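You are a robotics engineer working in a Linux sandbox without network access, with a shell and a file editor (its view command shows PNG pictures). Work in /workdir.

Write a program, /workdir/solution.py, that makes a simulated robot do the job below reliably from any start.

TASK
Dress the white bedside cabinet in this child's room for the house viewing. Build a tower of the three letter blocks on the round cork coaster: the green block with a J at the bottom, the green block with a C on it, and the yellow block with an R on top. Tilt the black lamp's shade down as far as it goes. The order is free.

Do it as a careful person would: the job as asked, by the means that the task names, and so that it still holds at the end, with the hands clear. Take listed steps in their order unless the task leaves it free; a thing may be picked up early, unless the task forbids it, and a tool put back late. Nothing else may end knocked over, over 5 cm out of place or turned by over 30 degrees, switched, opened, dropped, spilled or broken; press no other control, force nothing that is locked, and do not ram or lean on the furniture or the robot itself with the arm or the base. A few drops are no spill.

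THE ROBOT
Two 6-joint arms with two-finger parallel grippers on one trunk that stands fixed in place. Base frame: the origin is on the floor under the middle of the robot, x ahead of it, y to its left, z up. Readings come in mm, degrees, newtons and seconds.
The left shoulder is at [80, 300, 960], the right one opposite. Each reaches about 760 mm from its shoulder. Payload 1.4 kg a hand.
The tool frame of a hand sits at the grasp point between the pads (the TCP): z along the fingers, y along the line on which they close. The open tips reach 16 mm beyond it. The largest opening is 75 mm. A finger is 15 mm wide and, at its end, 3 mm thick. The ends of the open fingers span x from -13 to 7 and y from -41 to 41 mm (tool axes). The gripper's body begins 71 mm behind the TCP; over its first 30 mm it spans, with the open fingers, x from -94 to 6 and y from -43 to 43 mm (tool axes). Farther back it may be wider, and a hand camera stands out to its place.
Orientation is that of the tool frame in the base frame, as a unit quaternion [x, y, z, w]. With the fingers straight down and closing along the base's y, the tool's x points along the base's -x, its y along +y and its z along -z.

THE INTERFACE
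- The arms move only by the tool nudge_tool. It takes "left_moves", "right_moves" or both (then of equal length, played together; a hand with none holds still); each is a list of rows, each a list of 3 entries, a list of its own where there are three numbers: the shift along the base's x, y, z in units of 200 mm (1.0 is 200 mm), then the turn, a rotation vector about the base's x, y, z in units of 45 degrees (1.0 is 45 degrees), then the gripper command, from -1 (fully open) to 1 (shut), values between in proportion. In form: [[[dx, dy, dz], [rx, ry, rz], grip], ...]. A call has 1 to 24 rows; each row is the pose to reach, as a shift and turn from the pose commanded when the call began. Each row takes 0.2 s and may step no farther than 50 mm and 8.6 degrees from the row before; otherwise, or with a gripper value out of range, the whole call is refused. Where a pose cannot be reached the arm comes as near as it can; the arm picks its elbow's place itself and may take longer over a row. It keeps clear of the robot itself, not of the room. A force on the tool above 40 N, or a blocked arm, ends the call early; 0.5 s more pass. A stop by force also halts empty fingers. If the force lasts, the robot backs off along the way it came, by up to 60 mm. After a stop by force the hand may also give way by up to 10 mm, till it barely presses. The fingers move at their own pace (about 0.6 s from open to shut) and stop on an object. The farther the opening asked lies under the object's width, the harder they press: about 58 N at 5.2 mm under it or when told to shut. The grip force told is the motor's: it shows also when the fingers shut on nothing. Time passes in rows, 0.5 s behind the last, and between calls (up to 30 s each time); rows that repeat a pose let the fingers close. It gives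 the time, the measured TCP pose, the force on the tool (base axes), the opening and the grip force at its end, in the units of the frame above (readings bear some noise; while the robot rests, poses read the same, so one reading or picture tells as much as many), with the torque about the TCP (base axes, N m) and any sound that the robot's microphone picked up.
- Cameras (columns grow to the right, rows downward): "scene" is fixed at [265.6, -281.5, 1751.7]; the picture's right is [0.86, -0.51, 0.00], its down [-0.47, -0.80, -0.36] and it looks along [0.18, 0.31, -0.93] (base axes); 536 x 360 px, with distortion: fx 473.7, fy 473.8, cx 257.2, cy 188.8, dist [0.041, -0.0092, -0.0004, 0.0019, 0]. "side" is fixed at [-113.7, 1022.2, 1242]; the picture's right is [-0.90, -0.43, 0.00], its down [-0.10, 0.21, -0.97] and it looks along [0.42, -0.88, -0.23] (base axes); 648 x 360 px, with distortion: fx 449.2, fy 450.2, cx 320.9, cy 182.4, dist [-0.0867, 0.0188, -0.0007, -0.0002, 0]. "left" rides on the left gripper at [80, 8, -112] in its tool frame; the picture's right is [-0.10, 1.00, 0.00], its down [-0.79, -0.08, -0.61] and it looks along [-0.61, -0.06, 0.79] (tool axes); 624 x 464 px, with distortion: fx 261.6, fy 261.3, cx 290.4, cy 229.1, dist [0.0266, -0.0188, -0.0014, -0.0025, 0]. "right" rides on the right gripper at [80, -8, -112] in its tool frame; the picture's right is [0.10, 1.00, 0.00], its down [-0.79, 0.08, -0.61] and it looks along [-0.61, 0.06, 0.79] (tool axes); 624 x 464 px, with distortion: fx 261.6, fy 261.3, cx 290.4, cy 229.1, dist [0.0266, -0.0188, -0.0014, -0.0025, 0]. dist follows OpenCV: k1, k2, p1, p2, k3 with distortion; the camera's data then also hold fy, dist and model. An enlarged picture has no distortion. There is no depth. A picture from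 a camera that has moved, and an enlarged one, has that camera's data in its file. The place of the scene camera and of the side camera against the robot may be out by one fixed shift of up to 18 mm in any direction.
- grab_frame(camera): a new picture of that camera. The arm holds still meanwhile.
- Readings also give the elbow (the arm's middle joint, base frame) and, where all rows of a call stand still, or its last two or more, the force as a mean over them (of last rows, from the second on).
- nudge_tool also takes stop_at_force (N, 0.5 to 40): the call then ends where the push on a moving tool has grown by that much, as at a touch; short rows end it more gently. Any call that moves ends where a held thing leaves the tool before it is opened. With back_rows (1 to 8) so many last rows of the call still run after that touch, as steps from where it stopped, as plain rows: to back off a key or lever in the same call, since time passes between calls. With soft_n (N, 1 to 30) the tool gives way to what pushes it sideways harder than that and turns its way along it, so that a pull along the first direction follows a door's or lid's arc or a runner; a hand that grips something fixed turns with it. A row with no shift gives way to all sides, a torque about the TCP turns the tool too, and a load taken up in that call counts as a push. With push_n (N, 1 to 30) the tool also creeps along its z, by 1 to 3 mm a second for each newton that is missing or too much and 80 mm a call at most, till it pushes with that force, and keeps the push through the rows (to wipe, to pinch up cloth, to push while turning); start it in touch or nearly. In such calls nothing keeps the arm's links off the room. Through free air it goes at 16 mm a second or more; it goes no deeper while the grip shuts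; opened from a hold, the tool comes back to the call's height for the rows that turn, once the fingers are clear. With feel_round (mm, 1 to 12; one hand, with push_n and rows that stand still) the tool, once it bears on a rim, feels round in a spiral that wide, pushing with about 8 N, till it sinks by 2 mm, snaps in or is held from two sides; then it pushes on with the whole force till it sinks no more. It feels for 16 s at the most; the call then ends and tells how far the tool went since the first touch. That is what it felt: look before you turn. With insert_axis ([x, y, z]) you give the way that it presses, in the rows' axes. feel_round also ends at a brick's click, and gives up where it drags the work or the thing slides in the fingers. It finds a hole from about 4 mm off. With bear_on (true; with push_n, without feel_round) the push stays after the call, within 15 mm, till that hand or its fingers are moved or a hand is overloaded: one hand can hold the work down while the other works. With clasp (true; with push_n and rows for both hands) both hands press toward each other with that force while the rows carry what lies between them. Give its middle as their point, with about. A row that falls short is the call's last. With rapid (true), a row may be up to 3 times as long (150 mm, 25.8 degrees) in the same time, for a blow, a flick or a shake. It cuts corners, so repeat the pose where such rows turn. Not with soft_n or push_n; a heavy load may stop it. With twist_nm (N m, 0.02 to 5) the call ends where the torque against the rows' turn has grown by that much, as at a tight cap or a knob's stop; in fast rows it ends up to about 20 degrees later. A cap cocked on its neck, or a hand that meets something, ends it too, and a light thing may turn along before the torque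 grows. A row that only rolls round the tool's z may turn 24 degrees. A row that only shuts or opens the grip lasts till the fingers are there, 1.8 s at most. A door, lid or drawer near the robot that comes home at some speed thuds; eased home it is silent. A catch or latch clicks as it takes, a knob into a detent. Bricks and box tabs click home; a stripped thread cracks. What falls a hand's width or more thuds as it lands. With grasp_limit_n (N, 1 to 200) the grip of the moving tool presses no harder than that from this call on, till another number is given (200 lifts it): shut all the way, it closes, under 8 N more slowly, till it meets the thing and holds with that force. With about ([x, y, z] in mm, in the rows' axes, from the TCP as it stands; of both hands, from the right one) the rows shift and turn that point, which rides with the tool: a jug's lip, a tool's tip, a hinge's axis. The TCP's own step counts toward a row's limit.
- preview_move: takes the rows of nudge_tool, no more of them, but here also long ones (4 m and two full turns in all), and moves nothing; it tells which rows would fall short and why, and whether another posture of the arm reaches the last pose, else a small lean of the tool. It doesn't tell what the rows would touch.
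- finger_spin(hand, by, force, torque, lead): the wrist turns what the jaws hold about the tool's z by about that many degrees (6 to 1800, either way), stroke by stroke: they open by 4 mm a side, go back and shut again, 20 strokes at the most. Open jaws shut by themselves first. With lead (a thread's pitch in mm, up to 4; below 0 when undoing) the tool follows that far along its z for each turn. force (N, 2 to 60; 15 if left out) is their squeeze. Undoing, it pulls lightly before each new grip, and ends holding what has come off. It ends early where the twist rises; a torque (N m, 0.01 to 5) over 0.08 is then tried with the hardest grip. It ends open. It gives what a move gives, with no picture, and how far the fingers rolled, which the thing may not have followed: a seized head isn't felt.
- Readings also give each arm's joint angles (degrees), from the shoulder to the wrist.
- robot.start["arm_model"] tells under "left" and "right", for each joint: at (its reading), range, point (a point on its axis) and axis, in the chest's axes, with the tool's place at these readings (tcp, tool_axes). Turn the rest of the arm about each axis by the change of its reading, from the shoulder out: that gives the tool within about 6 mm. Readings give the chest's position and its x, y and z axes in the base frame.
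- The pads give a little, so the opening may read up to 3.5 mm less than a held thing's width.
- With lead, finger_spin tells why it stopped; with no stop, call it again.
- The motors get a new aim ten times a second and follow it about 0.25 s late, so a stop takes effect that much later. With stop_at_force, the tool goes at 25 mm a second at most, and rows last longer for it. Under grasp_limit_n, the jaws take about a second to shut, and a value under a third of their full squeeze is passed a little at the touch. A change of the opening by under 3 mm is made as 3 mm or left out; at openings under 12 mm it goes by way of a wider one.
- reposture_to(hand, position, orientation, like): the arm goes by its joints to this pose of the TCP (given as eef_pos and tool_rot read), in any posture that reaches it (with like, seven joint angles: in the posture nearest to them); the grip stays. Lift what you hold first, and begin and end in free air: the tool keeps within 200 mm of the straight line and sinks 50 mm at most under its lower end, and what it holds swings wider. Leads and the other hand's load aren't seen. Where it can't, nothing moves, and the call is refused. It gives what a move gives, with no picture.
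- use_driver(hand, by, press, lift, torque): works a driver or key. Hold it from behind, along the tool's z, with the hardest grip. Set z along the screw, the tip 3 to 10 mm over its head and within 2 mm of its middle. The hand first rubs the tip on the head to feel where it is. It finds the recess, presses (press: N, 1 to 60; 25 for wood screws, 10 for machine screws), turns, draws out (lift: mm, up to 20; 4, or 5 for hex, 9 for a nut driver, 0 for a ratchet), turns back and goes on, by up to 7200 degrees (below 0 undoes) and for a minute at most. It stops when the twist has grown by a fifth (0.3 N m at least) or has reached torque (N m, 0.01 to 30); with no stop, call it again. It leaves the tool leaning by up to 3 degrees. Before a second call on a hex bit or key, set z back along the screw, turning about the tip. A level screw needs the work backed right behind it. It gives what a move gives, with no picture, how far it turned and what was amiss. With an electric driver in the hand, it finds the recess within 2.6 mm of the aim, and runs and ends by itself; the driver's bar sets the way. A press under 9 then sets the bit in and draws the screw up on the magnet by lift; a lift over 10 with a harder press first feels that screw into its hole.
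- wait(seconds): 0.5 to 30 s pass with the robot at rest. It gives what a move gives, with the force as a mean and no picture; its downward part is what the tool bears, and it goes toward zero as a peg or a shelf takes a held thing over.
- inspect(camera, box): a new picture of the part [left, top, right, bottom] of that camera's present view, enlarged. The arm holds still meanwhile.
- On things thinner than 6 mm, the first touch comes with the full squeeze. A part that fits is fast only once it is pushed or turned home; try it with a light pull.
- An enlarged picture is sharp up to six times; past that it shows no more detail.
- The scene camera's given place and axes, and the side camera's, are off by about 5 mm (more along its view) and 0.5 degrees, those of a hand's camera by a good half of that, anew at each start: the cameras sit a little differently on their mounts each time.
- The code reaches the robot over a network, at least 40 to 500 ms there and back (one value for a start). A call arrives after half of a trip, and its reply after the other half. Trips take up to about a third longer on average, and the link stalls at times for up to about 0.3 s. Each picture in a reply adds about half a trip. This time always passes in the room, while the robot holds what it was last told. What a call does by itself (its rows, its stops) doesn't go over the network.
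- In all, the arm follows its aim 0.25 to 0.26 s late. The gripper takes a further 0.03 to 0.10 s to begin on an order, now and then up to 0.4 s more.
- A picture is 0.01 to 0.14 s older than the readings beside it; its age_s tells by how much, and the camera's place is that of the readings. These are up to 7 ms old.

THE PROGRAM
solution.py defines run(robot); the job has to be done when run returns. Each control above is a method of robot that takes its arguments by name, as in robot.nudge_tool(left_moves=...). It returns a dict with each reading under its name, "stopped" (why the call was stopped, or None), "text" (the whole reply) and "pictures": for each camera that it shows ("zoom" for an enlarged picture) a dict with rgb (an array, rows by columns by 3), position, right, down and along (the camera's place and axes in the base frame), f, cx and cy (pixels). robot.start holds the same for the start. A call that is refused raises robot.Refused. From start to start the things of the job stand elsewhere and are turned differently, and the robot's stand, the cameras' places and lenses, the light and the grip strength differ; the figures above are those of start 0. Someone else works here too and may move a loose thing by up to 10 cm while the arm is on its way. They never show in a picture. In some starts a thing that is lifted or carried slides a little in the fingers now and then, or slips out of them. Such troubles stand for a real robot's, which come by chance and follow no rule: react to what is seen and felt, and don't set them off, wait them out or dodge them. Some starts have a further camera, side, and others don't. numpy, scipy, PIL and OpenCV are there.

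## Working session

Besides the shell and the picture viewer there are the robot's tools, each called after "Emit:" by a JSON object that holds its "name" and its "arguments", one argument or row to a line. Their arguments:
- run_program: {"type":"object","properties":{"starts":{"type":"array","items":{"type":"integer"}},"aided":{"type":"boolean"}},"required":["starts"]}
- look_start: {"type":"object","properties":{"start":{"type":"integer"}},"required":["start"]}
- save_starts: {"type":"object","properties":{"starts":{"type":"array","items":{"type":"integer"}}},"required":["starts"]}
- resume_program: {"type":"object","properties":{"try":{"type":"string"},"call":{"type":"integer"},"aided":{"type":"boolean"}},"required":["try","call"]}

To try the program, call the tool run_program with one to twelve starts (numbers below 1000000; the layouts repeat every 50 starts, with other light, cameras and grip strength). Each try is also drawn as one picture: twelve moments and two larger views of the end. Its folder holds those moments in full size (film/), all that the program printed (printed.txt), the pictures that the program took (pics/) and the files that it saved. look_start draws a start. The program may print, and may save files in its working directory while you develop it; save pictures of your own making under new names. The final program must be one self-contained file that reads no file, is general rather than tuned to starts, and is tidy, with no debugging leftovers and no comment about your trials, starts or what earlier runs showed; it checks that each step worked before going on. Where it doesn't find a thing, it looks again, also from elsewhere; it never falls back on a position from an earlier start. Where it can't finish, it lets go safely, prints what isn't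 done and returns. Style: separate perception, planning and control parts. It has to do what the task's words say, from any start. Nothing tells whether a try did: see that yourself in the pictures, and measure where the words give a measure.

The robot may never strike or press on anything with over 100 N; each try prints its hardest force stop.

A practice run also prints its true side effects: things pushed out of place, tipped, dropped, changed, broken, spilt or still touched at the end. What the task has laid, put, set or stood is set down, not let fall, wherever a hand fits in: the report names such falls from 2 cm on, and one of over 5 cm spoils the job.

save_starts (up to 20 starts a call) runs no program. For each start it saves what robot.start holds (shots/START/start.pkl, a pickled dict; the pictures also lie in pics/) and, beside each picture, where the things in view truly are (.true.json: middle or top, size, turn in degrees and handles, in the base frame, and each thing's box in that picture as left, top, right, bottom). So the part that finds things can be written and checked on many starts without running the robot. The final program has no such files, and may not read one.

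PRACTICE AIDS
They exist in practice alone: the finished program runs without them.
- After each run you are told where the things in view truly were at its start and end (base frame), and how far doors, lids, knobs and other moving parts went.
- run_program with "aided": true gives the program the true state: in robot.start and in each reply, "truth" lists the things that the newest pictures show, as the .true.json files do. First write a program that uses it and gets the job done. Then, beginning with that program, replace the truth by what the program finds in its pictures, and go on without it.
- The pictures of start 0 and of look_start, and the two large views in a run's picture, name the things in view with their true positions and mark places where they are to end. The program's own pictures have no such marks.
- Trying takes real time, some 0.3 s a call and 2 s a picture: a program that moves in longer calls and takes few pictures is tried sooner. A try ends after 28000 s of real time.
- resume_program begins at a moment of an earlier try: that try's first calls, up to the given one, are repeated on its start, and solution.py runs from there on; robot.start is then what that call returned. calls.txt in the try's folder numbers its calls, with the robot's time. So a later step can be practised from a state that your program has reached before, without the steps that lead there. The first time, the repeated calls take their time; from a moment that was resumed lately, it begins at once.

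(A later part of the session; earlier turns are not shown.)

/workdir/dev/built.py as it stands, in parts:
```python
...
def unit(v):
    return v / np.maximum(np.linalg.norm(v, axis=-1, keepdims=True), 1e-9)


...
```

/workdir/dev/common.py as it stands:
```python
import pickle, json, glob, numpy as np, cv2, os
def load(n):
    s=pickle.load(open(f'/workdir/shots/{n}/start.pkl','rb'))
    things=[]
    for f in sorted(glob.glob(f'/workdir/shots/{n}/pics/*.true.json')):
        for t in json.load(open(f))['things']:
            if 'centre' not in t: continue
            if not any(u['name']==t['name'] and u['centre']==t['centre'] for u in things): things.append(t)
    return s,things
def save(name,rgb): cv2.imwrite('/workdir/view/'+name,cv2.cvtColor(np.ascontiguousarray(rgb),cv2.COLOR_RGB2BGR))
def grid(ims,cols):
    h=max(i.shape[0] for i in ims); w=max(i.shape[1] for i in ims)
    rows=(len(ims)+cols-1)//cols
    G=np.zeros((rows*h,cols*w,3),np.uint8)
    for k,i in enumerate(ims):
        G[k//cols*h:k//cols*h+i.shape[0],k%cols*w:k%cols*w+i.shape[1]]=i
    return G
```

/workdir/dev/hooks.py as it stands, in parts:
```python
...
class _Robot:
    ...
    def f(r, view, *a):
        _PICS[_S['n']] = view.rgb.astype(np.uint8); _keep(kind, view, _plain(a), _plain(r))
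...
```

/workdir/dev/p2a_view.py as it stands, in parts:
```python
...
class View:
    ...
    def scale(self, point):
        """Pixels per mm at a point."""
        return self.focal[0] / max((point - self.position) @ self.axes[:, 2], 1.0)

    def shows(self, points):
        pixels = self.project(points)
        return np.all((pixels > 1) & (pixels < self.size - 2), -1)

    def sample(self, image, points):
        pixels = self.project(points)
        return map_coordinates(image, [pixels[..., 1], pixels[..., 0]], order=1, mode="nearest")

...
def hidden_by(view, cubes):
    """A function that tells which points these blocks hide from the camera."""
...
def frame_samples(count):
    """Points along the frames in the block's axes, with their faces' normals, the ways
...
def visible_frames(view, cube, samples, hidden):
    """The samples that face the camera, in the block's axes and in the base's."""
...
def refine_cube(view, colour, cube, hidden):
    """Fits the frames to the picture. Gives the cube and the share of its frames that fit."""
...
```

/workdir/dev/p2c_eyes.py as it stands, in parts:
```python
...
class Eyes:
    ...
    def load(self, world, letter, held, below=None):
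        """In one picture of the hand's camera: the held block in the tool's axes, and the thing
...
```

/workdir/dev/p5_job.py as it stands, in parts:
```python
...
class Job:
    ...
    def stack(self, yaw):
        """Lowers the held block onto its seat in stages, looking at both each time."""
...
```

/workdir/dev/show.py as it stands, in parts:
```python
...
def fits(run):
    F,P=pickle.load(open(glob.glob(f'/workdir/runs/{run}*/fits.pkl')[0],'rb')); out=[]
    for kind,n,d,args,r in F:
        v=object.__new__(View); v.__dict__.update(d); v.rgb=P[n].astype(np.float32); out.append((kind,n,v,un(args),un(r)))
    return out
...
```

```bash
cd /workdir; grep -n "TRANSFER\|Looking\|SURVEY" runs/010_start1/out.txt | cut -c1-220; awk "/TRANSFER.*'R'/{f=1} /TILT_SHADE/{f=0} f" runs/010_start1/out.txt | grep -v "cal \|letter" | cut -c1-170 | head -120
```

```text
2:[  1     3s] SURVEY
19:[ 10     7s] TRANSFER Transfer(letter='J', grasp=array([406.5, 117.6, 775.3,   0.2,  30. ]), opening=60.0, yaw=np.float64(-50.0), place=None)
99:[ 48    55s] TRANSFER Transfer(letter='C', grasp=array([626. , 152.7, 775.3, -16.8,  50. ]), opening=60.0, yaw=np.float64(-49.77985547260738), place=None)
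167:[ 81    96s] TRANSFER Transfer(letter='R', grasp=array([396.9, -80.4, 775.3, -46. ,  35. ]), opening=60.0, yaw=np.float64(-49.290833457688954), place=None)
199:Looking again: R is not seen in the fingers.
209:[110   136s] SURVEY
228:[122   143s] TRANSFER Transfer(letter='R', grasp=array([399.8, -80.1, 775.3, -45.7,  35. ]), opening=60.0, yaw=np.float64(-49.5526180907334), place=None)
263:Looking again: R cannot be set down as it is held.
278:[155   202s] SURVEY
301:[169   212s] TRANSFER Transfer(letter='R', grasp=array([406.3, -76.1, 775.3, -57.7,  35. ]), opening=60.0, yaw=np.float64(-49.853987815728686), place=None)
383:[230   297s] SURVEY
403:[244   303s] TRANSFER Transfer(letter='R', grasp=array([548.1,  73.6, 845.3, -47.2,  55. ]), opening=60.0, yaw=np.float64(-74.81961913718493), place=None)
407:Looking again: R is not where it was.
408:[247   313s] SURVEY
428:[262   318s] TRANSFER Transfer(letter='R', grasp=array([581.3,  33.3, 849.3, -57.7,  55. ]), opening=62.666666666666664, yaw=np.float64(-35.0), place=array([444. ,  40. , 767.3]))
461:[285   364s] TRANSFER Transfer(letter='C', grasp=array([560.8,  21.1, 781.3, -84.5,  55. ]), opening=71.33333333333333, yaw=np.float64(-25.0), place=array([508. , 104. , 767.3]))
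468:Looking again: C has shifted.
469:[290   378s] SURVEY
491:[304   385s] TRANSFER Transfer(letter='C', grasp=array([589.7,  28. , 815.3, -70.9,  50. ]), opening=60.0, yaw=np.float64(-50.25184315347095), place=None)
570:[343   437s] TRANSFER Transfer(letter='R', grasp=array([449.4,  36.4, 775.3, -35.2,  55. ]), opening=60.0, yaw=np.float64(-75.7336117958636), place=None)
648:[383   486s] SURVEY
[ 82    98s]     open 60.00 60.00
[ 83   101s]     move [375.  -57.7 820.4 -46.   35. ] err [ 1.   3.7  4.  -0.6  0.6] F [-0.1  1.  -1. ]
[ 84   102s]     move [375.  -57.7 820.4 -46.   35. ] err [ 1.8 -2.3  7.8  0.2  0.9] F [-2.9  3.5  1.5]
[ 85   104s]     move [375.  -57.7 820.4 -46.   35. ] err [-0.3  0.6 -0.4  0.4 -0.5] F [-2.3  2.3  0.2]
[ 86   104s]      cube yellow Cube([395.4 -78.3 766.7] yaw 44.2 lean 0.1) q 0.99
[ 86   104s]    miss [-1.5  2.1 -0.6] [-0.1  0.1  0.2]
[ 87   106s]     move [385.7 -68.8 798.2 -46.   35. ] err [-1.8  1.5 -1.9  0.1 -0.7] F [-3.5  3.6  1.9]
[ 88   107s]     move [385.7 -68.8 798.2 -46.   35. ] err [ 1.7 -2.2  1.   0.   0.4] F [ 0.  -0.4  1.3]
[ 89   108s]     move [385.7 -68.8 798.2 -46.   35. ] err [ 1.7 -1.8  0.7 -0.   0.3] F [ 0.6 -0.7  1.6]
[ 90   110s]     move [385.7 -68.8 798.2 -46.   35. ] err [-0.8  1.8 -2.1  0.1 -0.5] F [-1.8  1.   0.1]
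[ 91   110s]      cube yellow Cube([398.1 -80.2 767.6] yaw 44.4 lean 0.5) q 0.64
[ 91   110s]    miss [1.3 0.2 0.3] [0.3 0.4 0.4]
[ 92   112s]     move [396.9 -80.4 775.3 -46.   35. ] err [-1.1 -0.1  2.1 -0.1 -0.2] F [-2.8  2.9  1.6]
[ 93   113s]     move [396.9 -80.4 775.3 -46.   35. ] err [ 2.2 -2.6  3.6 -0.1  0.9] F [0.  0.2 0.5]
[ 94   114s]     move [396.9 -80.4 775.3 -46.   35. ] err [ 0.6 -1.7  1.9 -0.1  0.3] F [-0.8  0.3  1.3]
[ 95   115s]     move [396.9 -80.4 775.3 -46.   35. ] err [-0.8  1.  -1.4 -0.  -0.2] F [-2.   2.1  1.2]
[ 96   115s]      cube yellow Cube([397.4 -80.8 767.4] yaw 44.2 lean 0.3) q 0.62
[ 96   115s]    miss [ 0.5 -0.5  0.1] [0.2 0.2 0.3]
[ 97   117s]     move [396.9 -80.4 775.3 -46.   35. ] err [-1.3  0.9 -2.9 -0.  -0.3] F [-3.8  4.1  2.2]
[ 98   118s]     move [396.9 -80.4 775.3 -46.   35. ] err [ 0.5 -0.5 -0.7 -0.  -0.1] F [ 1.6 -1.5  0.2]
[ 99   118s]      cube yellow Cube([396.8 -80.7 767.7] yaw 44.1 lean 0.2) q 0.62
[ 99   118s]    miss [-0.1 -0.3  0.4] [0.1 0.1 0.2]
[100   120s]     open 0.00 33.00
[101   121s]     move [397.2 -80.1 798.7 -46.1  34.9] err [ -3.7   4.  -12.5  -0.   -1.1] F [ 0.9 -2.2 -2.4]
[102   123s]     move [397.2 -80.1 798.7 -46.1  34.9] err [-0.5  1.9 -3.4  0.  -0.7] F [ 0.6 -0.5 -2. ]
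[103   123s]      cube yellow Cube([396.  -73.  777.2] yaw -42.8 lean 41.6) q 0.39
[103   123s]    held None open 33.00 rel None F [ 0.6 -0.5 -2. ]
Looking again: R is not seen in the fingers.
[104   124s]     open 0.00 33.00
[104   124s] SET_ASIDE
[105   126s]     move [397.2 -80.1 798.7 -46.1  34.9] err [ 0.5  0.1  0.9  0.1 -0.2] F [ 1.9 -1.  -2.4]
[106   128s]     move [397.2 -80.1 770.7 -46.1  34.9] err [ 5.1 -6.4 18.5 -0.   2. ] F [-0.6  0.   1.7]
[107   130s]     move [397.2 -80.1 770.7 -46.1  34.9] err [ 1.4 -1.4  2.8  0.1  0.7] F [-1.6  0.9  3. ]
[107   130s] LET_GO
[108   132s]     open 60.00 60.00
[109   135s]     move [376.3 -58.9 818.8 -46.1  35.7] err [ -0.8   2.4 -15.3  -0.2  -1.1] F [ 3.4 -3.7 -2.2]
[110   136s]     move [376.3 -58.9 818.8 -46.1  35.7] err [-2.3  4.3 -3.   0.1 -0.9] F [ 5.5 -3.8 -3.1]
[110   136s] SURVEY
[112   143s]     move [350. 320. 930. -35.  42.] err [ 1.9 -0.4  2.9 -0.2  0.7] F [-2.8 -2.2 -1.6]
[114   143s]      coaster [583.3  32.3 757.6] q 0.73
[115   143s]      cube yellow Cube([399.5 -80.2 772.4] yaw 44.3 lean 2.2) q 1.00
[116   143s]      cube green Cube([582.6  31.8 805.3] yaw 40.3 lean 1.0) q 1.00
[117   143s]      lamp Lamp([ 563.1 -183.7  750.3] az 100.1 el 6.7) F [-2.8 -2.2 -1.6] (33.00)
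[117   143s]   search scene top 750.30 co [583.5  32.4 756.3] {R: Cube([399.8 -80.1 767.3] yaw 44.3 lean 0.0), C: Cube([582.2  31.6 807.3] yaw 40.3 lean 0.0)} Lamp([ 563.
[118   143s]      cube yellow Cube([392.5 -77.8 755.5] yaw 44.2 lean 0.3) q 0.99
[119   143s]      cube yellow Cube([398.4 -80.2 778.2] yaw 44.6 lean 4.9) q 1.00
[119   143s]    miss [ -7.3   2.3 -11.8] [ 0.1  0.2 -0.1]
[121   143s]      cube green Cube([581.8  30.8 771.4] yaw 40.5 lean 0.3) q 0.92
[121   143s]   search left top 750.30 co [583.5  32.4 756.3] {R: Cube([399.8 -80.1 767.3] yaw 44.3 lean 0.0), C: Cube([582.2  31.6 807.3] yaw 40.3 lean 0.0), J: Cube([581
[122   143s]      coaster [584.6  28.6 753.8] q 0.87
[122   143s]      cube green Cube([581.8  30.5 771.3] yaw 39.9 lean 0.5) q 1.00
[122   143s]      cube green Cube([583.   29.8 805.1] yaw 40.4 lean 0.2) q 0.75
[122   143s]   tower True ([-2.8  1.9  0. ], [ 1.3 -0.7  0. ]) (39.90, 40.45)
[123   147s]     open 60.00 60.00
[125   153s]     move [377.8 -57.5 820.4 -45.7  35. ] err [-1.1  1.1  0.1  0.   0.1] F [-2.4  4.   0.6]
[126   153s]      cube yellow Cube([400.1 -81.8 768.2] yaw 44.4 lean 0.4) q 0.97
[126   153s]    miss [ 0.3 -1.7  0.9] [-0.4  0.2  0.1]
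[127   156s]     move [388.6 -68.6 798.2 -45.7  35. ] err [-1.   0.3  0.   0.1 -0.6] F [-2.6  3.8  2.2]
[128   156s]      cube yellow Cube([400.4 -80.5 767.3] yaw 44.4 lean 0.3) q 0.64
[128   156s]    miss [ 0.6 -0.4 -0. ] [-0.   0.3  0.1]
[129   158s]     move [399.8 -80.1 775.3 -45.7  35. ] err [-0.3 -1.4 -0.1 -0.2 -0.1] F [-3.   3.4  1.6]
[130   158s]      cube yellow Cube([401.7 -79.1 767.3] yaw 44.7 lean 0.4) q 0.62
[130   158s]    miss [1.9 1.  0. ] [0.  0.4 0.4]
[131   159s]     move [399.8 -80.1 775.3 -45.7  35. ] err [ 0.6 -2.7  0.8 -0.1  0.5] F [-3.6  3.1  1.2]
[132   161s]     move [399.8 -80.1 775.3 -45.7  35. ] err [ 0.7 -2.4  0.9 -0.2  0.5] F [-0.1 -0.3  0.5]
[133   162s]     move [399.8 -80.1 775.3 -45.7  35. ] err [-0.  -0.1 -0.1 -0.  -0. ] F [-1.4  1.   0.3]
[134   162s]      cube yellow Cube([399.9 -79.7 767.3] yaw 44.6 lean 0.2) q 0.62
[134   162s]    miss [ 0.1  0.4 -0. ] [-0.   0.2  0.3]
[135   164s]     open 0.00 33.00
[136   165s]     move [401.4 -80.5 800.5 -45.7  35.2] err [ -4.9   6.6 -15.2   0.   -2.1] F [ 0.9 -0.6 -2.3]
[137   167s]     move [401.4 -80.5 800.5 -45.7  35.2] err [-0.9  1.  -0.7  0.1 -0.4] F [ 0.7 -2.  -3.4]
[138   167s]      cube yellow Cube([401.5 -77.6 792.1] yaw 44.3 lean 0.8) q 0.62
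[138   167s]    held ([4.3 2.  6. ], [-0.6 -0.1  0.5]) open 33.00 rel None F [ 0.7 -2.  -3.4]
[138   167s] STACK
[139   170s]     move [449.8  34.1 864.  -54.7  60.4] err [ 3.8 -4.   3.9  0.2  0.4] F [ 3.3 -1.5 -3. ]
[140   171s]     move [449.8  34.1 864.  -54.7  60.4] err [ 0.1  0.8  0.7 -0.   0.3] F [ 2.8 -1.4 -2.4]
[141   174s]     move [580.5  32.3 873.9 -49.5  35.1] err [-0.7 -3.3 11.4 -0.6  1.5] F [-7.7  3.4 -1.6]
[142   175s]     move [580.5  32.3 873.9 -49.5  35.1] err [ 1.9  0.6  1.7  0.  -0.1] F [-4.4  1.6  0.4]
[143   175s]      cube yellow Cube([582.8  37.9 855.4] yaw 45.1 lean 43.7) q 0.47
[143   175s]      cube green Cube([585.9  31.5 805.4] yaw 40.1 lean 0.2) q 1.00
[143   175s]    held ([13.7  3.5 14.8], [ -4.7 -43.6  -0.7]) open 33.00 rel [-3.1  6.4 50. ] F [-4.4  1.6  0.4]
[143   175s]    miss [ 4.  -2.2 -1.9] [ 0.1  0.1 -0.3]
Looking again: R cannot be set down as it is held.
[144   176s]     open 0.00 33.00
[144   176s] SET_ASIDE
[145   180s]     move [ 392.   117.6  942.5 -101.4   27.2] err [ 1.4  1.2 -8.9  0.4 -0.5] F [ 4.7 -2.5  0.6]
[146   182s]     move [ 392.   117.6  942.5 -101.4   27.2] err [-2.3  3.5 -3.9  0.3 -0.6] F [-4.9  2.3 -4.1]
[147   183s]     move [ 392.   117.6  942.5 -101.4   27.2] err [-0.6  0.7 -0.1 -0.  -0.2] F [-0.2  0.2 -2.2]
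[148   188s]     move [ 393.6   70.2  882.9 -139.9  -23.4] err [ 2.9 -4.3 10.6 -1.   1.6] F [ 3.5 -2.6  1.1]
[149   189s]     move [ 393.6   70.2  882.9 -139.9  -23.4] err [ 0.6 -0.6  2.5 -0.4  0.4] F [-0.3 -0.4  1.6]
[150   192s]     move [ 384.7  -85.6  806.3 -147.3   -8.5] err [ 0.8  0.6 -1.5  0.2 -1.1] F [-2.3  4.8  0.5]
[151   195s]     move [ 384.7  -85.6  778.3 -147.3   -8.5] err [-0.4 -1.4  4.4 -0.3  0.1] F [-1.   0.3  1. ]
[152   196s]     move [ 384.7  -85.6  778.3 -147.3   -8.5] err [-0.5  0.4 -0.7 -0.2  0. ] F [-3.7  5.4  2.4]
[152   196s] LET_GO
[153   198s]     open 60.00 60.00
[154   201s]     move [ 376.5  -90.1  832.7 -147.6   -8.4] err [ -0.5   6.3 -18.3  -0.1  -0. ] F [-0.3  0.6 -1.2]
[155   202s]     move [ 376.5  -90.1  832.7 -147.6   -8.4] err [ 0.9 -0.8  0.8  0.4 -0.1] F [  9.3 -13.3  -2.6]
[155   202s] SURVEY
[157   212s]     move [350. 320. 930. -35.  42.] err [1.1 0.4 2.1 0.3 0.5] F [ 4.9 -0.2 -0.2]
[159   212s]      coaster [583.3  32.3 757.4] q 0.73
[160   212s]      cube yellow Cube([406.2 -76.2 768.9] yaw 32.3 lean 0.5) q 0.47
[161   212s]      cube green Cube([583.1  32.  803.6] yaw 40.3 lean 0.7) q 1.00
[162   212s]      lamp Lamp([ 563.1 -183.7  750.3] az 100.1 el 6.8) F [ 4.9 -0.2 -0.2] (33.00)
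[162   212s]   search scene top 750.30 co [583.5  32.4 756.3] {R: Cube([406.3 -76.1 767.3] yaw 32.3 lean 0.0), C: Cube([582.4  31.6 807.3] yaw 40.3 lean 0.0)} Lamp([ 563.
[163   212s]      cube yellow Cube([407.6 -66.1 763.1] yaw 32.5 lean 0.2) q 0.76
[164   212s]      cube yellow Cube([413.8 -70.3 771.8] yaw 32.5 lean 3.8) q 1.00
[165   212s]      cube green Cube([577.5  35.4 801. ] yaw 40.3 lean 0.4) q 0.75
[166   212s]      cube green Cube([582.7  31.8 805. ] yaw 40.3 lean 0.8) q 1.00
[166   212s]    miss [-4.8  3.7 -6.3] [-0.1  0.3  0.1]
[168   212s]      cube green Cube([581.2  32.7 773.6] yaw 39.9 lean 0.1) q 1.00
[168   212s]   search left top 750.30 co [583.5  32.4 756.3] {R: Cube([406.3 -76.1 767.3] yaw 32.3 lean 0.0), C: Cube([582.4  31.6 807.3] yaw 40.3 lean 0.0), J: Cube([581
[169   212s]      coaster [583.8  30.9 756.1] q 0.87
[169   212s]      cube green Cube([580.8  33.  773.7] yaw 39.7 lean 0.2) q 1.00
[169   212s]      cube green Cube([582.4  31.7 807.2] yaw 40.1 lean 0.2) q 0.75
[169   212s]   tower True ([-3.   2.1  0. ], [ 1.6 -1.3  0. ]) (39.68, 40.15)
[170   216s]     open 60.00 60.00
[172   223s]     move [389.4 -49.5 820.4 -57.7  35. ] err [-0.4 -0.9  0.1  0.2 -0. ] F [-2.9  4.5  1. ]
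[173   223s]      cube yellow Cube([412.1 -75.4 768.2] yaw 32.0 lean 0.7) q 0.90
[173   223s]    miss [5.8 0.7 0.9] [-0.6  0.2 -0.3]
[174   224s]     move [389.2 -49.1 820.9 -57.7  35. ] err [-1.5 -2.5 -0.3  0.2 -0.2] F [-5.2  4.   1.4]
```

```bash
cd /workdir/dev; python show.py 010_start1 91 103 138 143 160 238 240 119 163
```

```text
Traceback (most recent call last):
  File "/workdir/dev/show.py", line 31, in <module>
    F=fits(sys.argv[1]); save('z.png',grid([overlay(F,int(n)) for n in sys.argv[2:]],3))
                                      ~~~~^^^^^^^^^^^^^^^^^^^^^^^^^^^^^^^^^^^^^^^^^^^^^
  File "/workdir/dev/common.py", line 12, in grid
    h=max(i.shape[0] for i in ims); w=max(i.shape[1] for i in ims)
  File "/workdir/dev/common.py", line 12, in <genexpr>
    h=max(i.shape[0] for i in ims); w=max(i.shape[1] for i in ims)
          ^^^^^^^
AttributeError: 'NoneType' object has no attribute 'shape'
```

View /workdir/view/z.png

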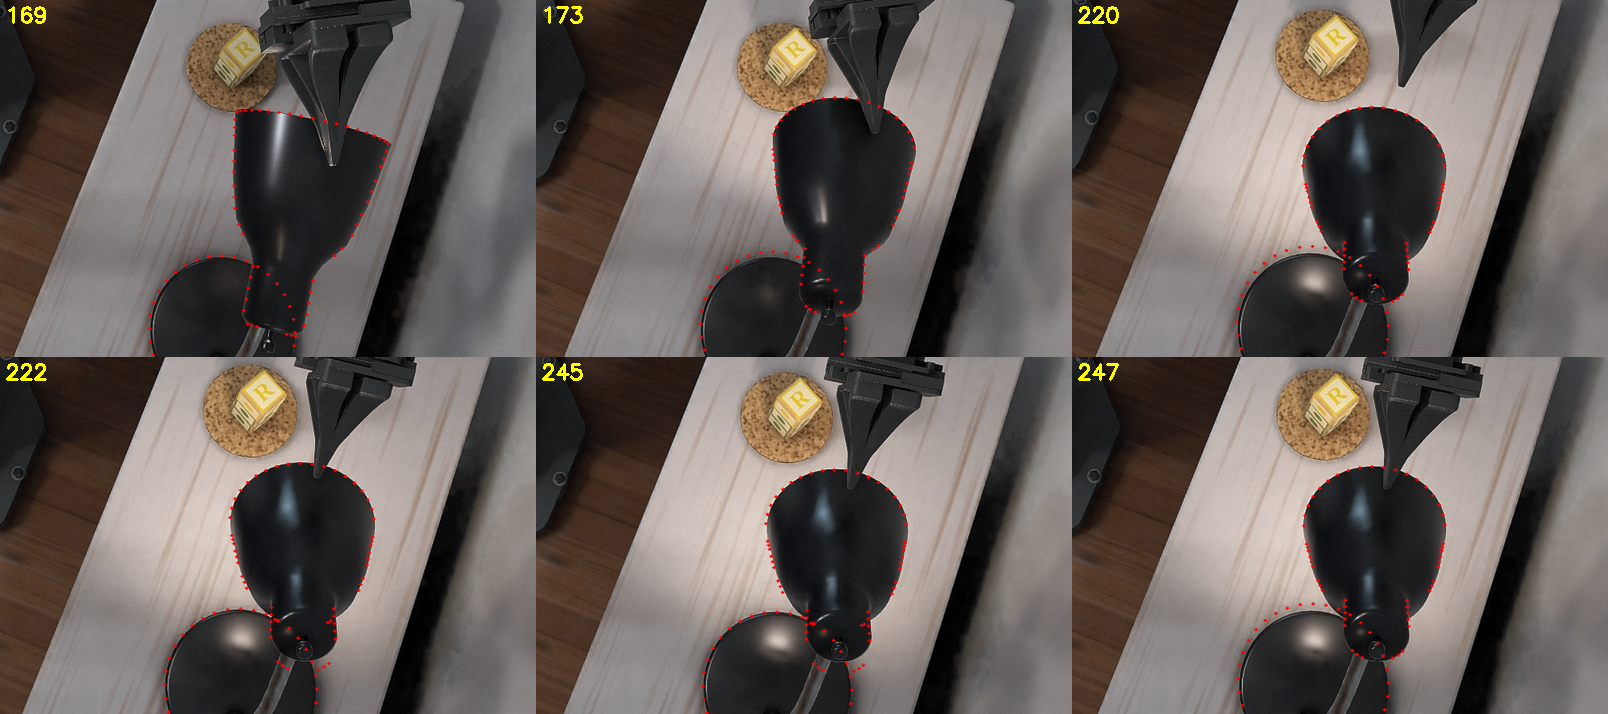

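```bash
cd /workdir/dev; sed -n 383,402p ../runs/010_start1/out.txt | cut -c1-150; python show.py 010_start1 91 103 138 143 160 240 119 163 235
```

```text
[230   297s] SURVEY
[232   303s]     move [350. 320. 930. -35.  42.] err [-1.3  0.4  2.3 -0.1  0.2] F [-1.1 -2.2  0.8]
[234   303s]      coaster [582.5  31.8 761.6] q 0.74
[235   303s]      cube yellow Cube([573.1  24.  861.6] yaw 39.7 lean 12.8) q 0.61
[238   303s]      lamp Lamp([ 563.9 -184.6  750.3] az 100.7 el -57.0) F [-1.1 -2.2  0.8] (-30.00)
[238   303s]   search scene top 750.30 co [583.5  32.3 756.3] {R: Cube([576.8  25.9 843.3] yaw 39.7 lean 12.8)} Lamp([ 563.9 -184.6  750.3] az 100.7 e
[239   303s]      cube yellow Cube([575.3  41.2 831.6] yaw 44.2 lean 27.8) q 1.00
[240   303s]      cube yellow Cube([572.7  22.8 865.7] yaw 39.2 lean 15.2) q 0.61
[240   303s]    miss [ -1.5  15.3 -11.7] [24.5 30.   7. ]
[240   303s]     cal [ 2.4  1.6  2.3 -2.4 -3.3  0.2] [-3.8 -4.4 47.9] pose [351.7 308.9 938.5 -35.4  42.6]
[242   303s]      cube green Cube([578.4  21.6 817.2] yaw 40.6 lean 1.1) q 1.00
[242   303s]      letter None
[243   303s]      cube green Cube([576.9  21.9 783.6] yaw 39.6 lean 1.0) q 1.00
[243   303s]      letter None
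[243   303s]   search left top 750.30 co [583.5  32.3 756.3] {R: Cube([576.8  25.9 843.3] yaw 39.7 lean 12.8), C: Cube([580.2  19.6 807.3] yaw 40.6 le
[244   303s]      coaster [578.8  20.9 766.6] q 0.80
[244   303s]      cube green Cube([576.6  22.3 783.7] yaw 39.4 lean 0.9) q 0.80
[244   303s]      cube green Cube([578.   22.1 817.4] yaw 40.2 lean 1.1) q 1.00
[244   303s]      cube yellow Cube([542.3  63.3 834.5] yaw 42.8 lean 9.5) q 0.49
[244   303s]   tower True ([-2.2  1.3  0. ], [ 1.4 -0.2  0. ], [-34.6  40.1  -4. ]) (39.41, 40.18, 42.81)Traceback (most recent call last):
  File "/workdir/dev/show.py", line 31, in <module>
    F=fits(sys.argv[1]); save('z.png',grid([overlay(F,int(n)) for n in sys.argv[2:]],3))
                                      ~~~~^^^^^^^^^^^^^^^^^^^^^^^^^^^^^^^^^^^^^^^^^^^^^
  File "/workdir/dev/common.py", line 12, in grid
    h=max(i.shape[0] for i in ims); w=max(i.shape[1] for i in ims)
  File "/workdir/dev/common.py", line 12, in <genexpr>
    h=max(i.shape[0] for i in ims); w=max(i.shape[1] for i in ims)
          ^^^^^^^
AttributeError: 'NoneType' object has no attribute 'shape'
```

View /workdir/view/z.png

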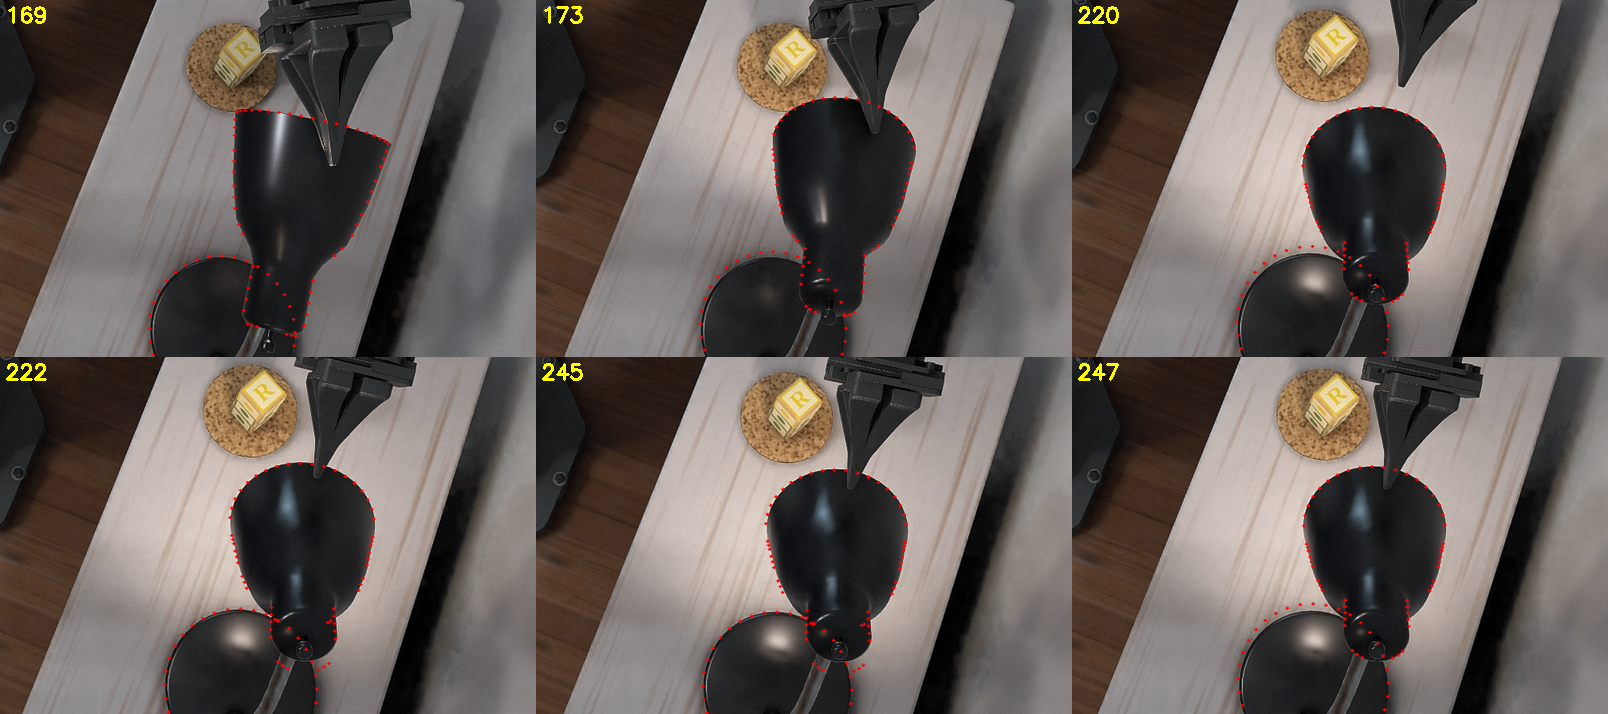

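```bash
cd /workdir/dev; sed -i "s#glob.glob(f'/workdir/runs/{run}\*/fits.pkl')\[0\]#f'/workdir/runs/{run}/fits.pkl'#" show.py; python show.py 010_start1 91 103 138 143 160 235 239 163 244 && echo ok
```

```text
ok
```

View /workdir/view/z.png

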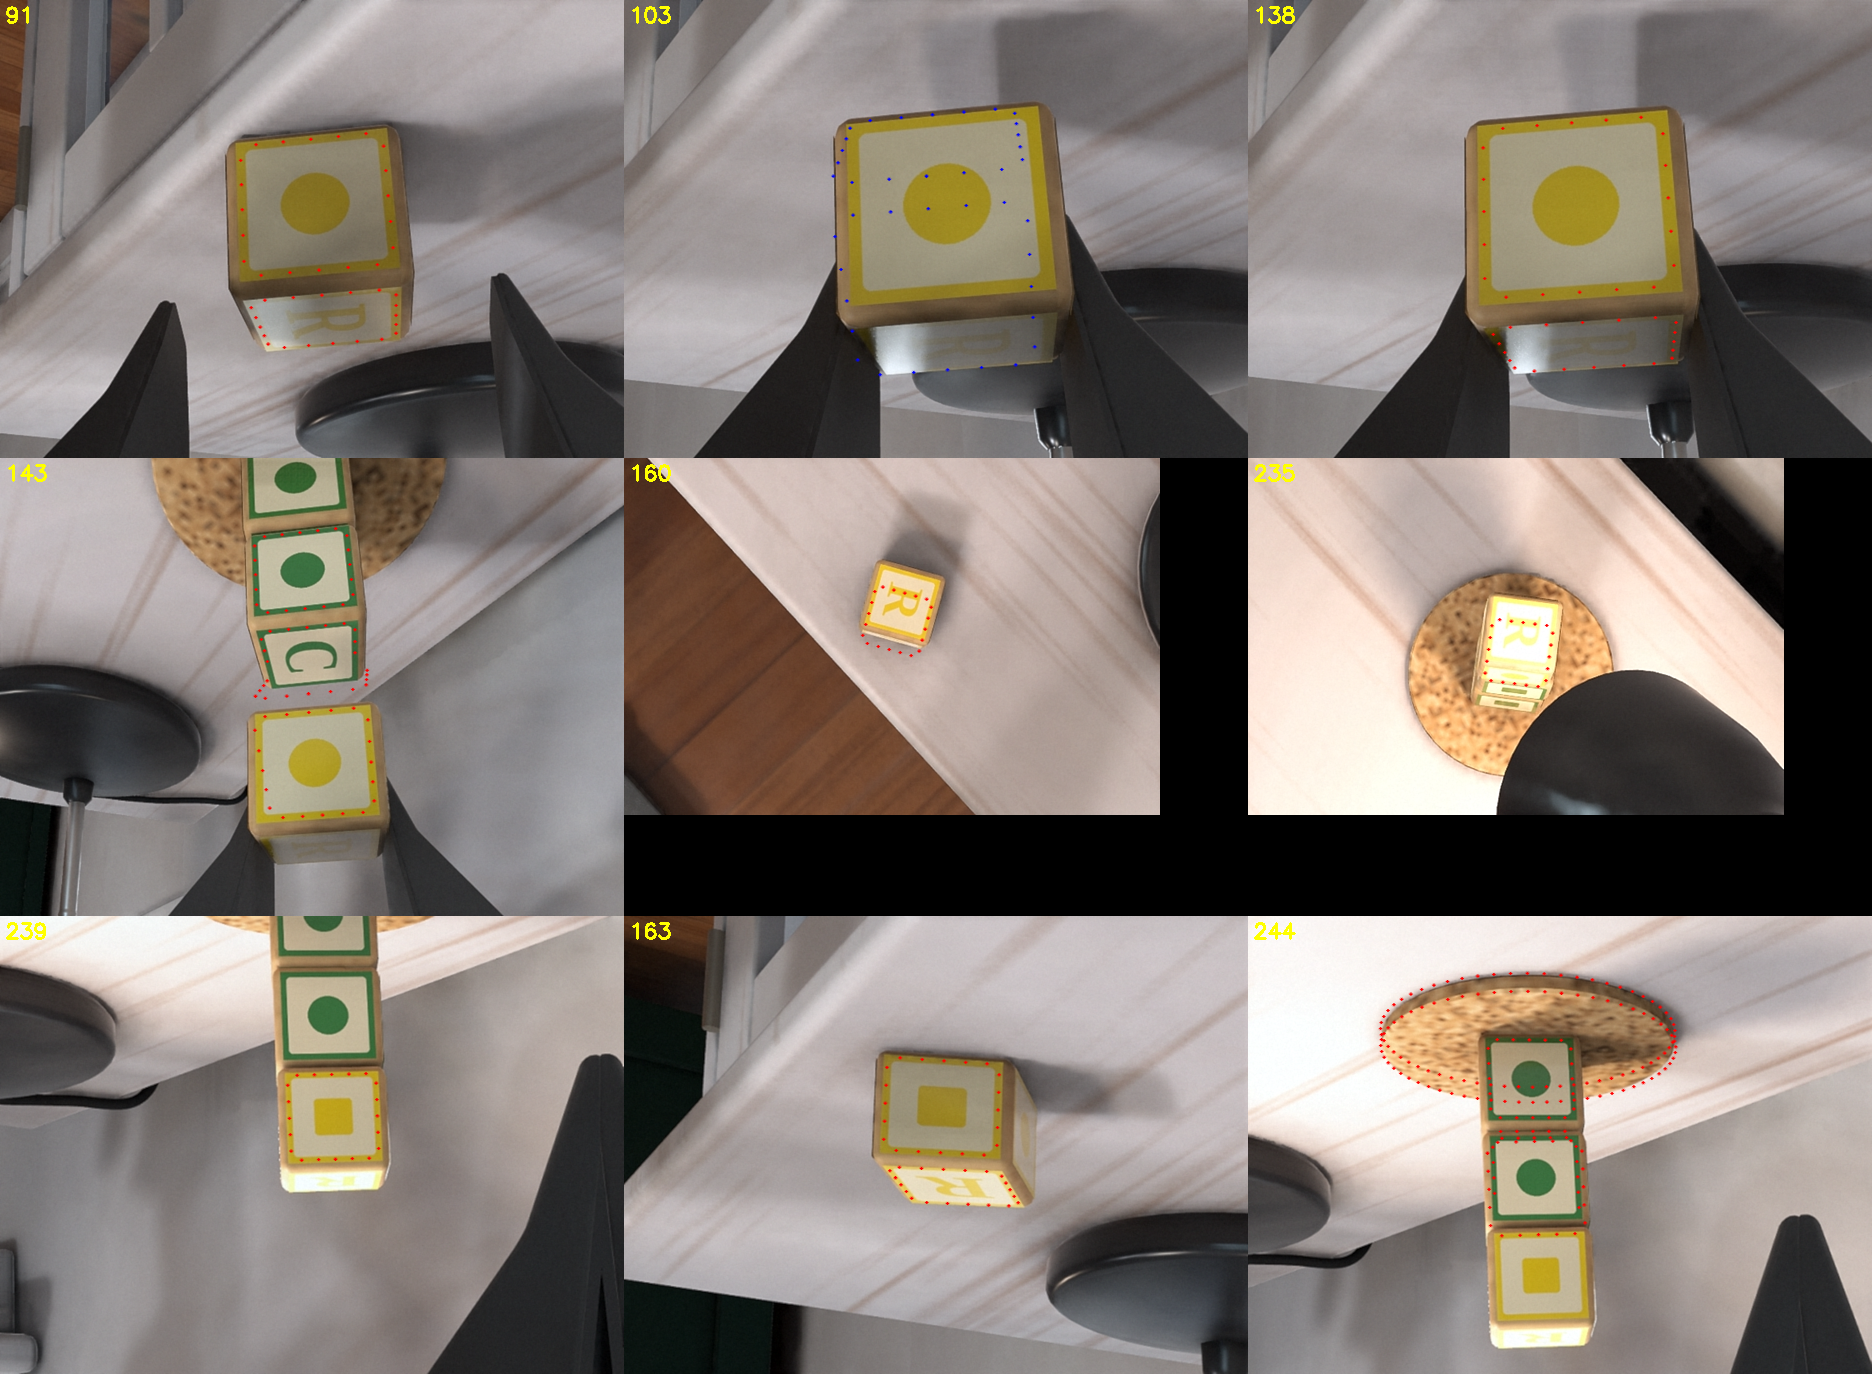

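```bash
cd /workdir/dev; ls -la ../runs/*/fits.pkl | awk '{print $5,$9}'; cat > s1.py <<'E'
from show import *
rows={'green':[], 'yellow':[]}
for run in sorted(os.listdir('../runs')):
    if not os.path.exists(f'../runs/{run}/fits.pkl'): continue
    try: F=fits(run)
    except Exception as e: print(run,e); continue
    k=0
    for kind,n,v,args,r in F:
        if kind!='find_cube' or r is None or r.lean>3 or len(args)<4: continue
        col=args[0]
        try: hid=hidden_by(v,args[3])
        except Exception: continue
        c,sh=refine_cube(v,col,r,hid)
        if sh<0.6: continue
        k+=1
        if run.startswith('009') and k%5: continue
        _,(p,nm,o,t)=visible_frames(v,c,frame_samples(3),hid)
        im=cv2.GaussianBlur(v.rgb,(0,0),0.8)
        S=lambda q: np.stack([v.sample(im[...,i],q) for i in range(3)],-1)
        cos=np.sum(unit(v.position-p)*nm,-1)
        ok=v.shows(p)
        rows[col].append(np.hstack([S(p),S(p-2.3*o),S(p+2.0*o),cos[:,None],np.full((len(p),1),v.scale(c.centre))])[ok])
    print(run,k)
pickle.dump({k:np.vstack(x) for k,x in rows.items()},open('/tmp/col.pkl','wb'))
E
python s1.py; python - <<'E'
import pickle,numpy as np
np.set_printoptions(precision=2,suppress=True,linewidth=200)
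D=pickle.load(open('/tmp/col.pkl','rb'))
for col,X in D.items():
    print(col,len(X))
    for name,sl in (('frame',0),('cream',3),('wood',6)): print(' ',name,np.percentile(X[:,sl:sl+3],[10,50,90],axis=0).ravel())
X=D['yellow']
def T(f,X):
    a,b,c=(f(*X[:,s:s+3].T) for s in (0,3,6))
    print('  frame',np.percentile(a,[5,15,50,85]),'cream',np.percentile(b,[15,50,85]),'wood',np.percentile(c,[15,50,85]),'f-c',np.percentile(a-b,[5,15,50]),'f-w',np.percentile(a-c,[5,15,50]))
for k in (0,.4,.7,1,1.3):
    print(k); T(lambda r,g,b:(np.minimum(r,g)-b-k*np.maximum(r-g,0))/(g+b+30)/.4,X); 
print('on green');T(lambda r,g,b:(np.minimum(r,g)-b-.7*np.maximum(r-g,0))/(g+b+30)/.4,D['green'])
print('green'); T(lambda r,g,b:(g-r)/(g+r+30)/.2,D['green']); T(lambda r,g,b:(g-r)/(g+r+30)/.2,X)
E
```

```text
205874282 ../runs/009_start0/fits.pkl
108302015 ../runs/010_start1/fits.pkl
38753218 ../runs/010_start15/fits.pkl
147547825 ../runs/010_start23/fits.pkl
84692988 ../runs/010_start4/fits.pkl
009_start0 229
010_start1 119
010_start15 48
010_start23 26
010_start4 101
green 4781
  frame [ 36.06  59.81  31.73  51.79  84.77  49.99  88.86 113.54  74.55]
  cream [ 97.95  89.85  77.3  153.95 146.23 121.62 203.67 193.04 163.86]
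  wood [ 66.24  52.43  36.48 124.14 100.78  72.02 175.08 149.35 115.01]
yellow 2080
  frame [112.68  98.27  23.68 181.14 157.98  42.84 229.41 196.61 111.61]
  cream [116.69 109.4   91.37 186.7  175.62 143.96 234.3  218.49 181.18]
  wood [ 73.64  62.34  47.06 141.61 112.3   80.79 200.69 162.95 119.48]
0
  frame [0.3  0.49 1.19 1.42] cream [0.16 0.21 0.25] wood [0.17 0.38 0.44] f-c [0.11 0.27 0.97] f-w [-0.02  0.16  0.84]
0.4
  frame [0.25 0.42 1.06 1.31] cream [0.14 0.17 0.21] wood [0.12 0.26 0.3 ] f-c [0.1  0.24 0.89] f-w [0.01 0.19 0.84]
0.7
  frame [0.21 0.37 0.97 1.23] cream [0.11 0.14 0.19] wood [0.07 0.16 0.2 ] f-c [0.08 0.21 0.83] f-w [0.03 0.2  0.85]
1
  frame [0.17 0.31 0.89 1.15] cream [0.08 0.12 0.16] wood [-0.    0.07  0.13] f-c [0.06 0.18 0.77] f-w [0.05 0.2  0.84]
1.3
  frame [0.12 0.24 0.81 1.07] cream [0.06 0.09 0.14] wood [-0.08 -0.02  0.05] f-c [0.04 0.16 0.71] f-w [0.06 0.21 0.84]
on green
  frame [-0.08 -0.05  0.03  0.2 ] cream [0.11 0.14 0.17] wood [0.04 0.15 0.19] f-c [-0.24 -0.2  -0.09] f-w [-0.26 -0.21 -0.07]
green
  frame [-0.06  0.15  1.03  1.32] cream [-0.2  -0.13 -0.08] wood [-0.56 -0.46 -0.19] f-c [0.05 0.28 1.19] f-w [0.13 0.43 1.5 ]
  frame [-0.44 -0.41 -0.34 -0.26] cream [-0.2  -0.15 -0.07] wood [-0.55 -0.46 -0.23] f-c [-0.24 -0.23 -0.21] f-w [-0.15 -0.02  0.12]
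```

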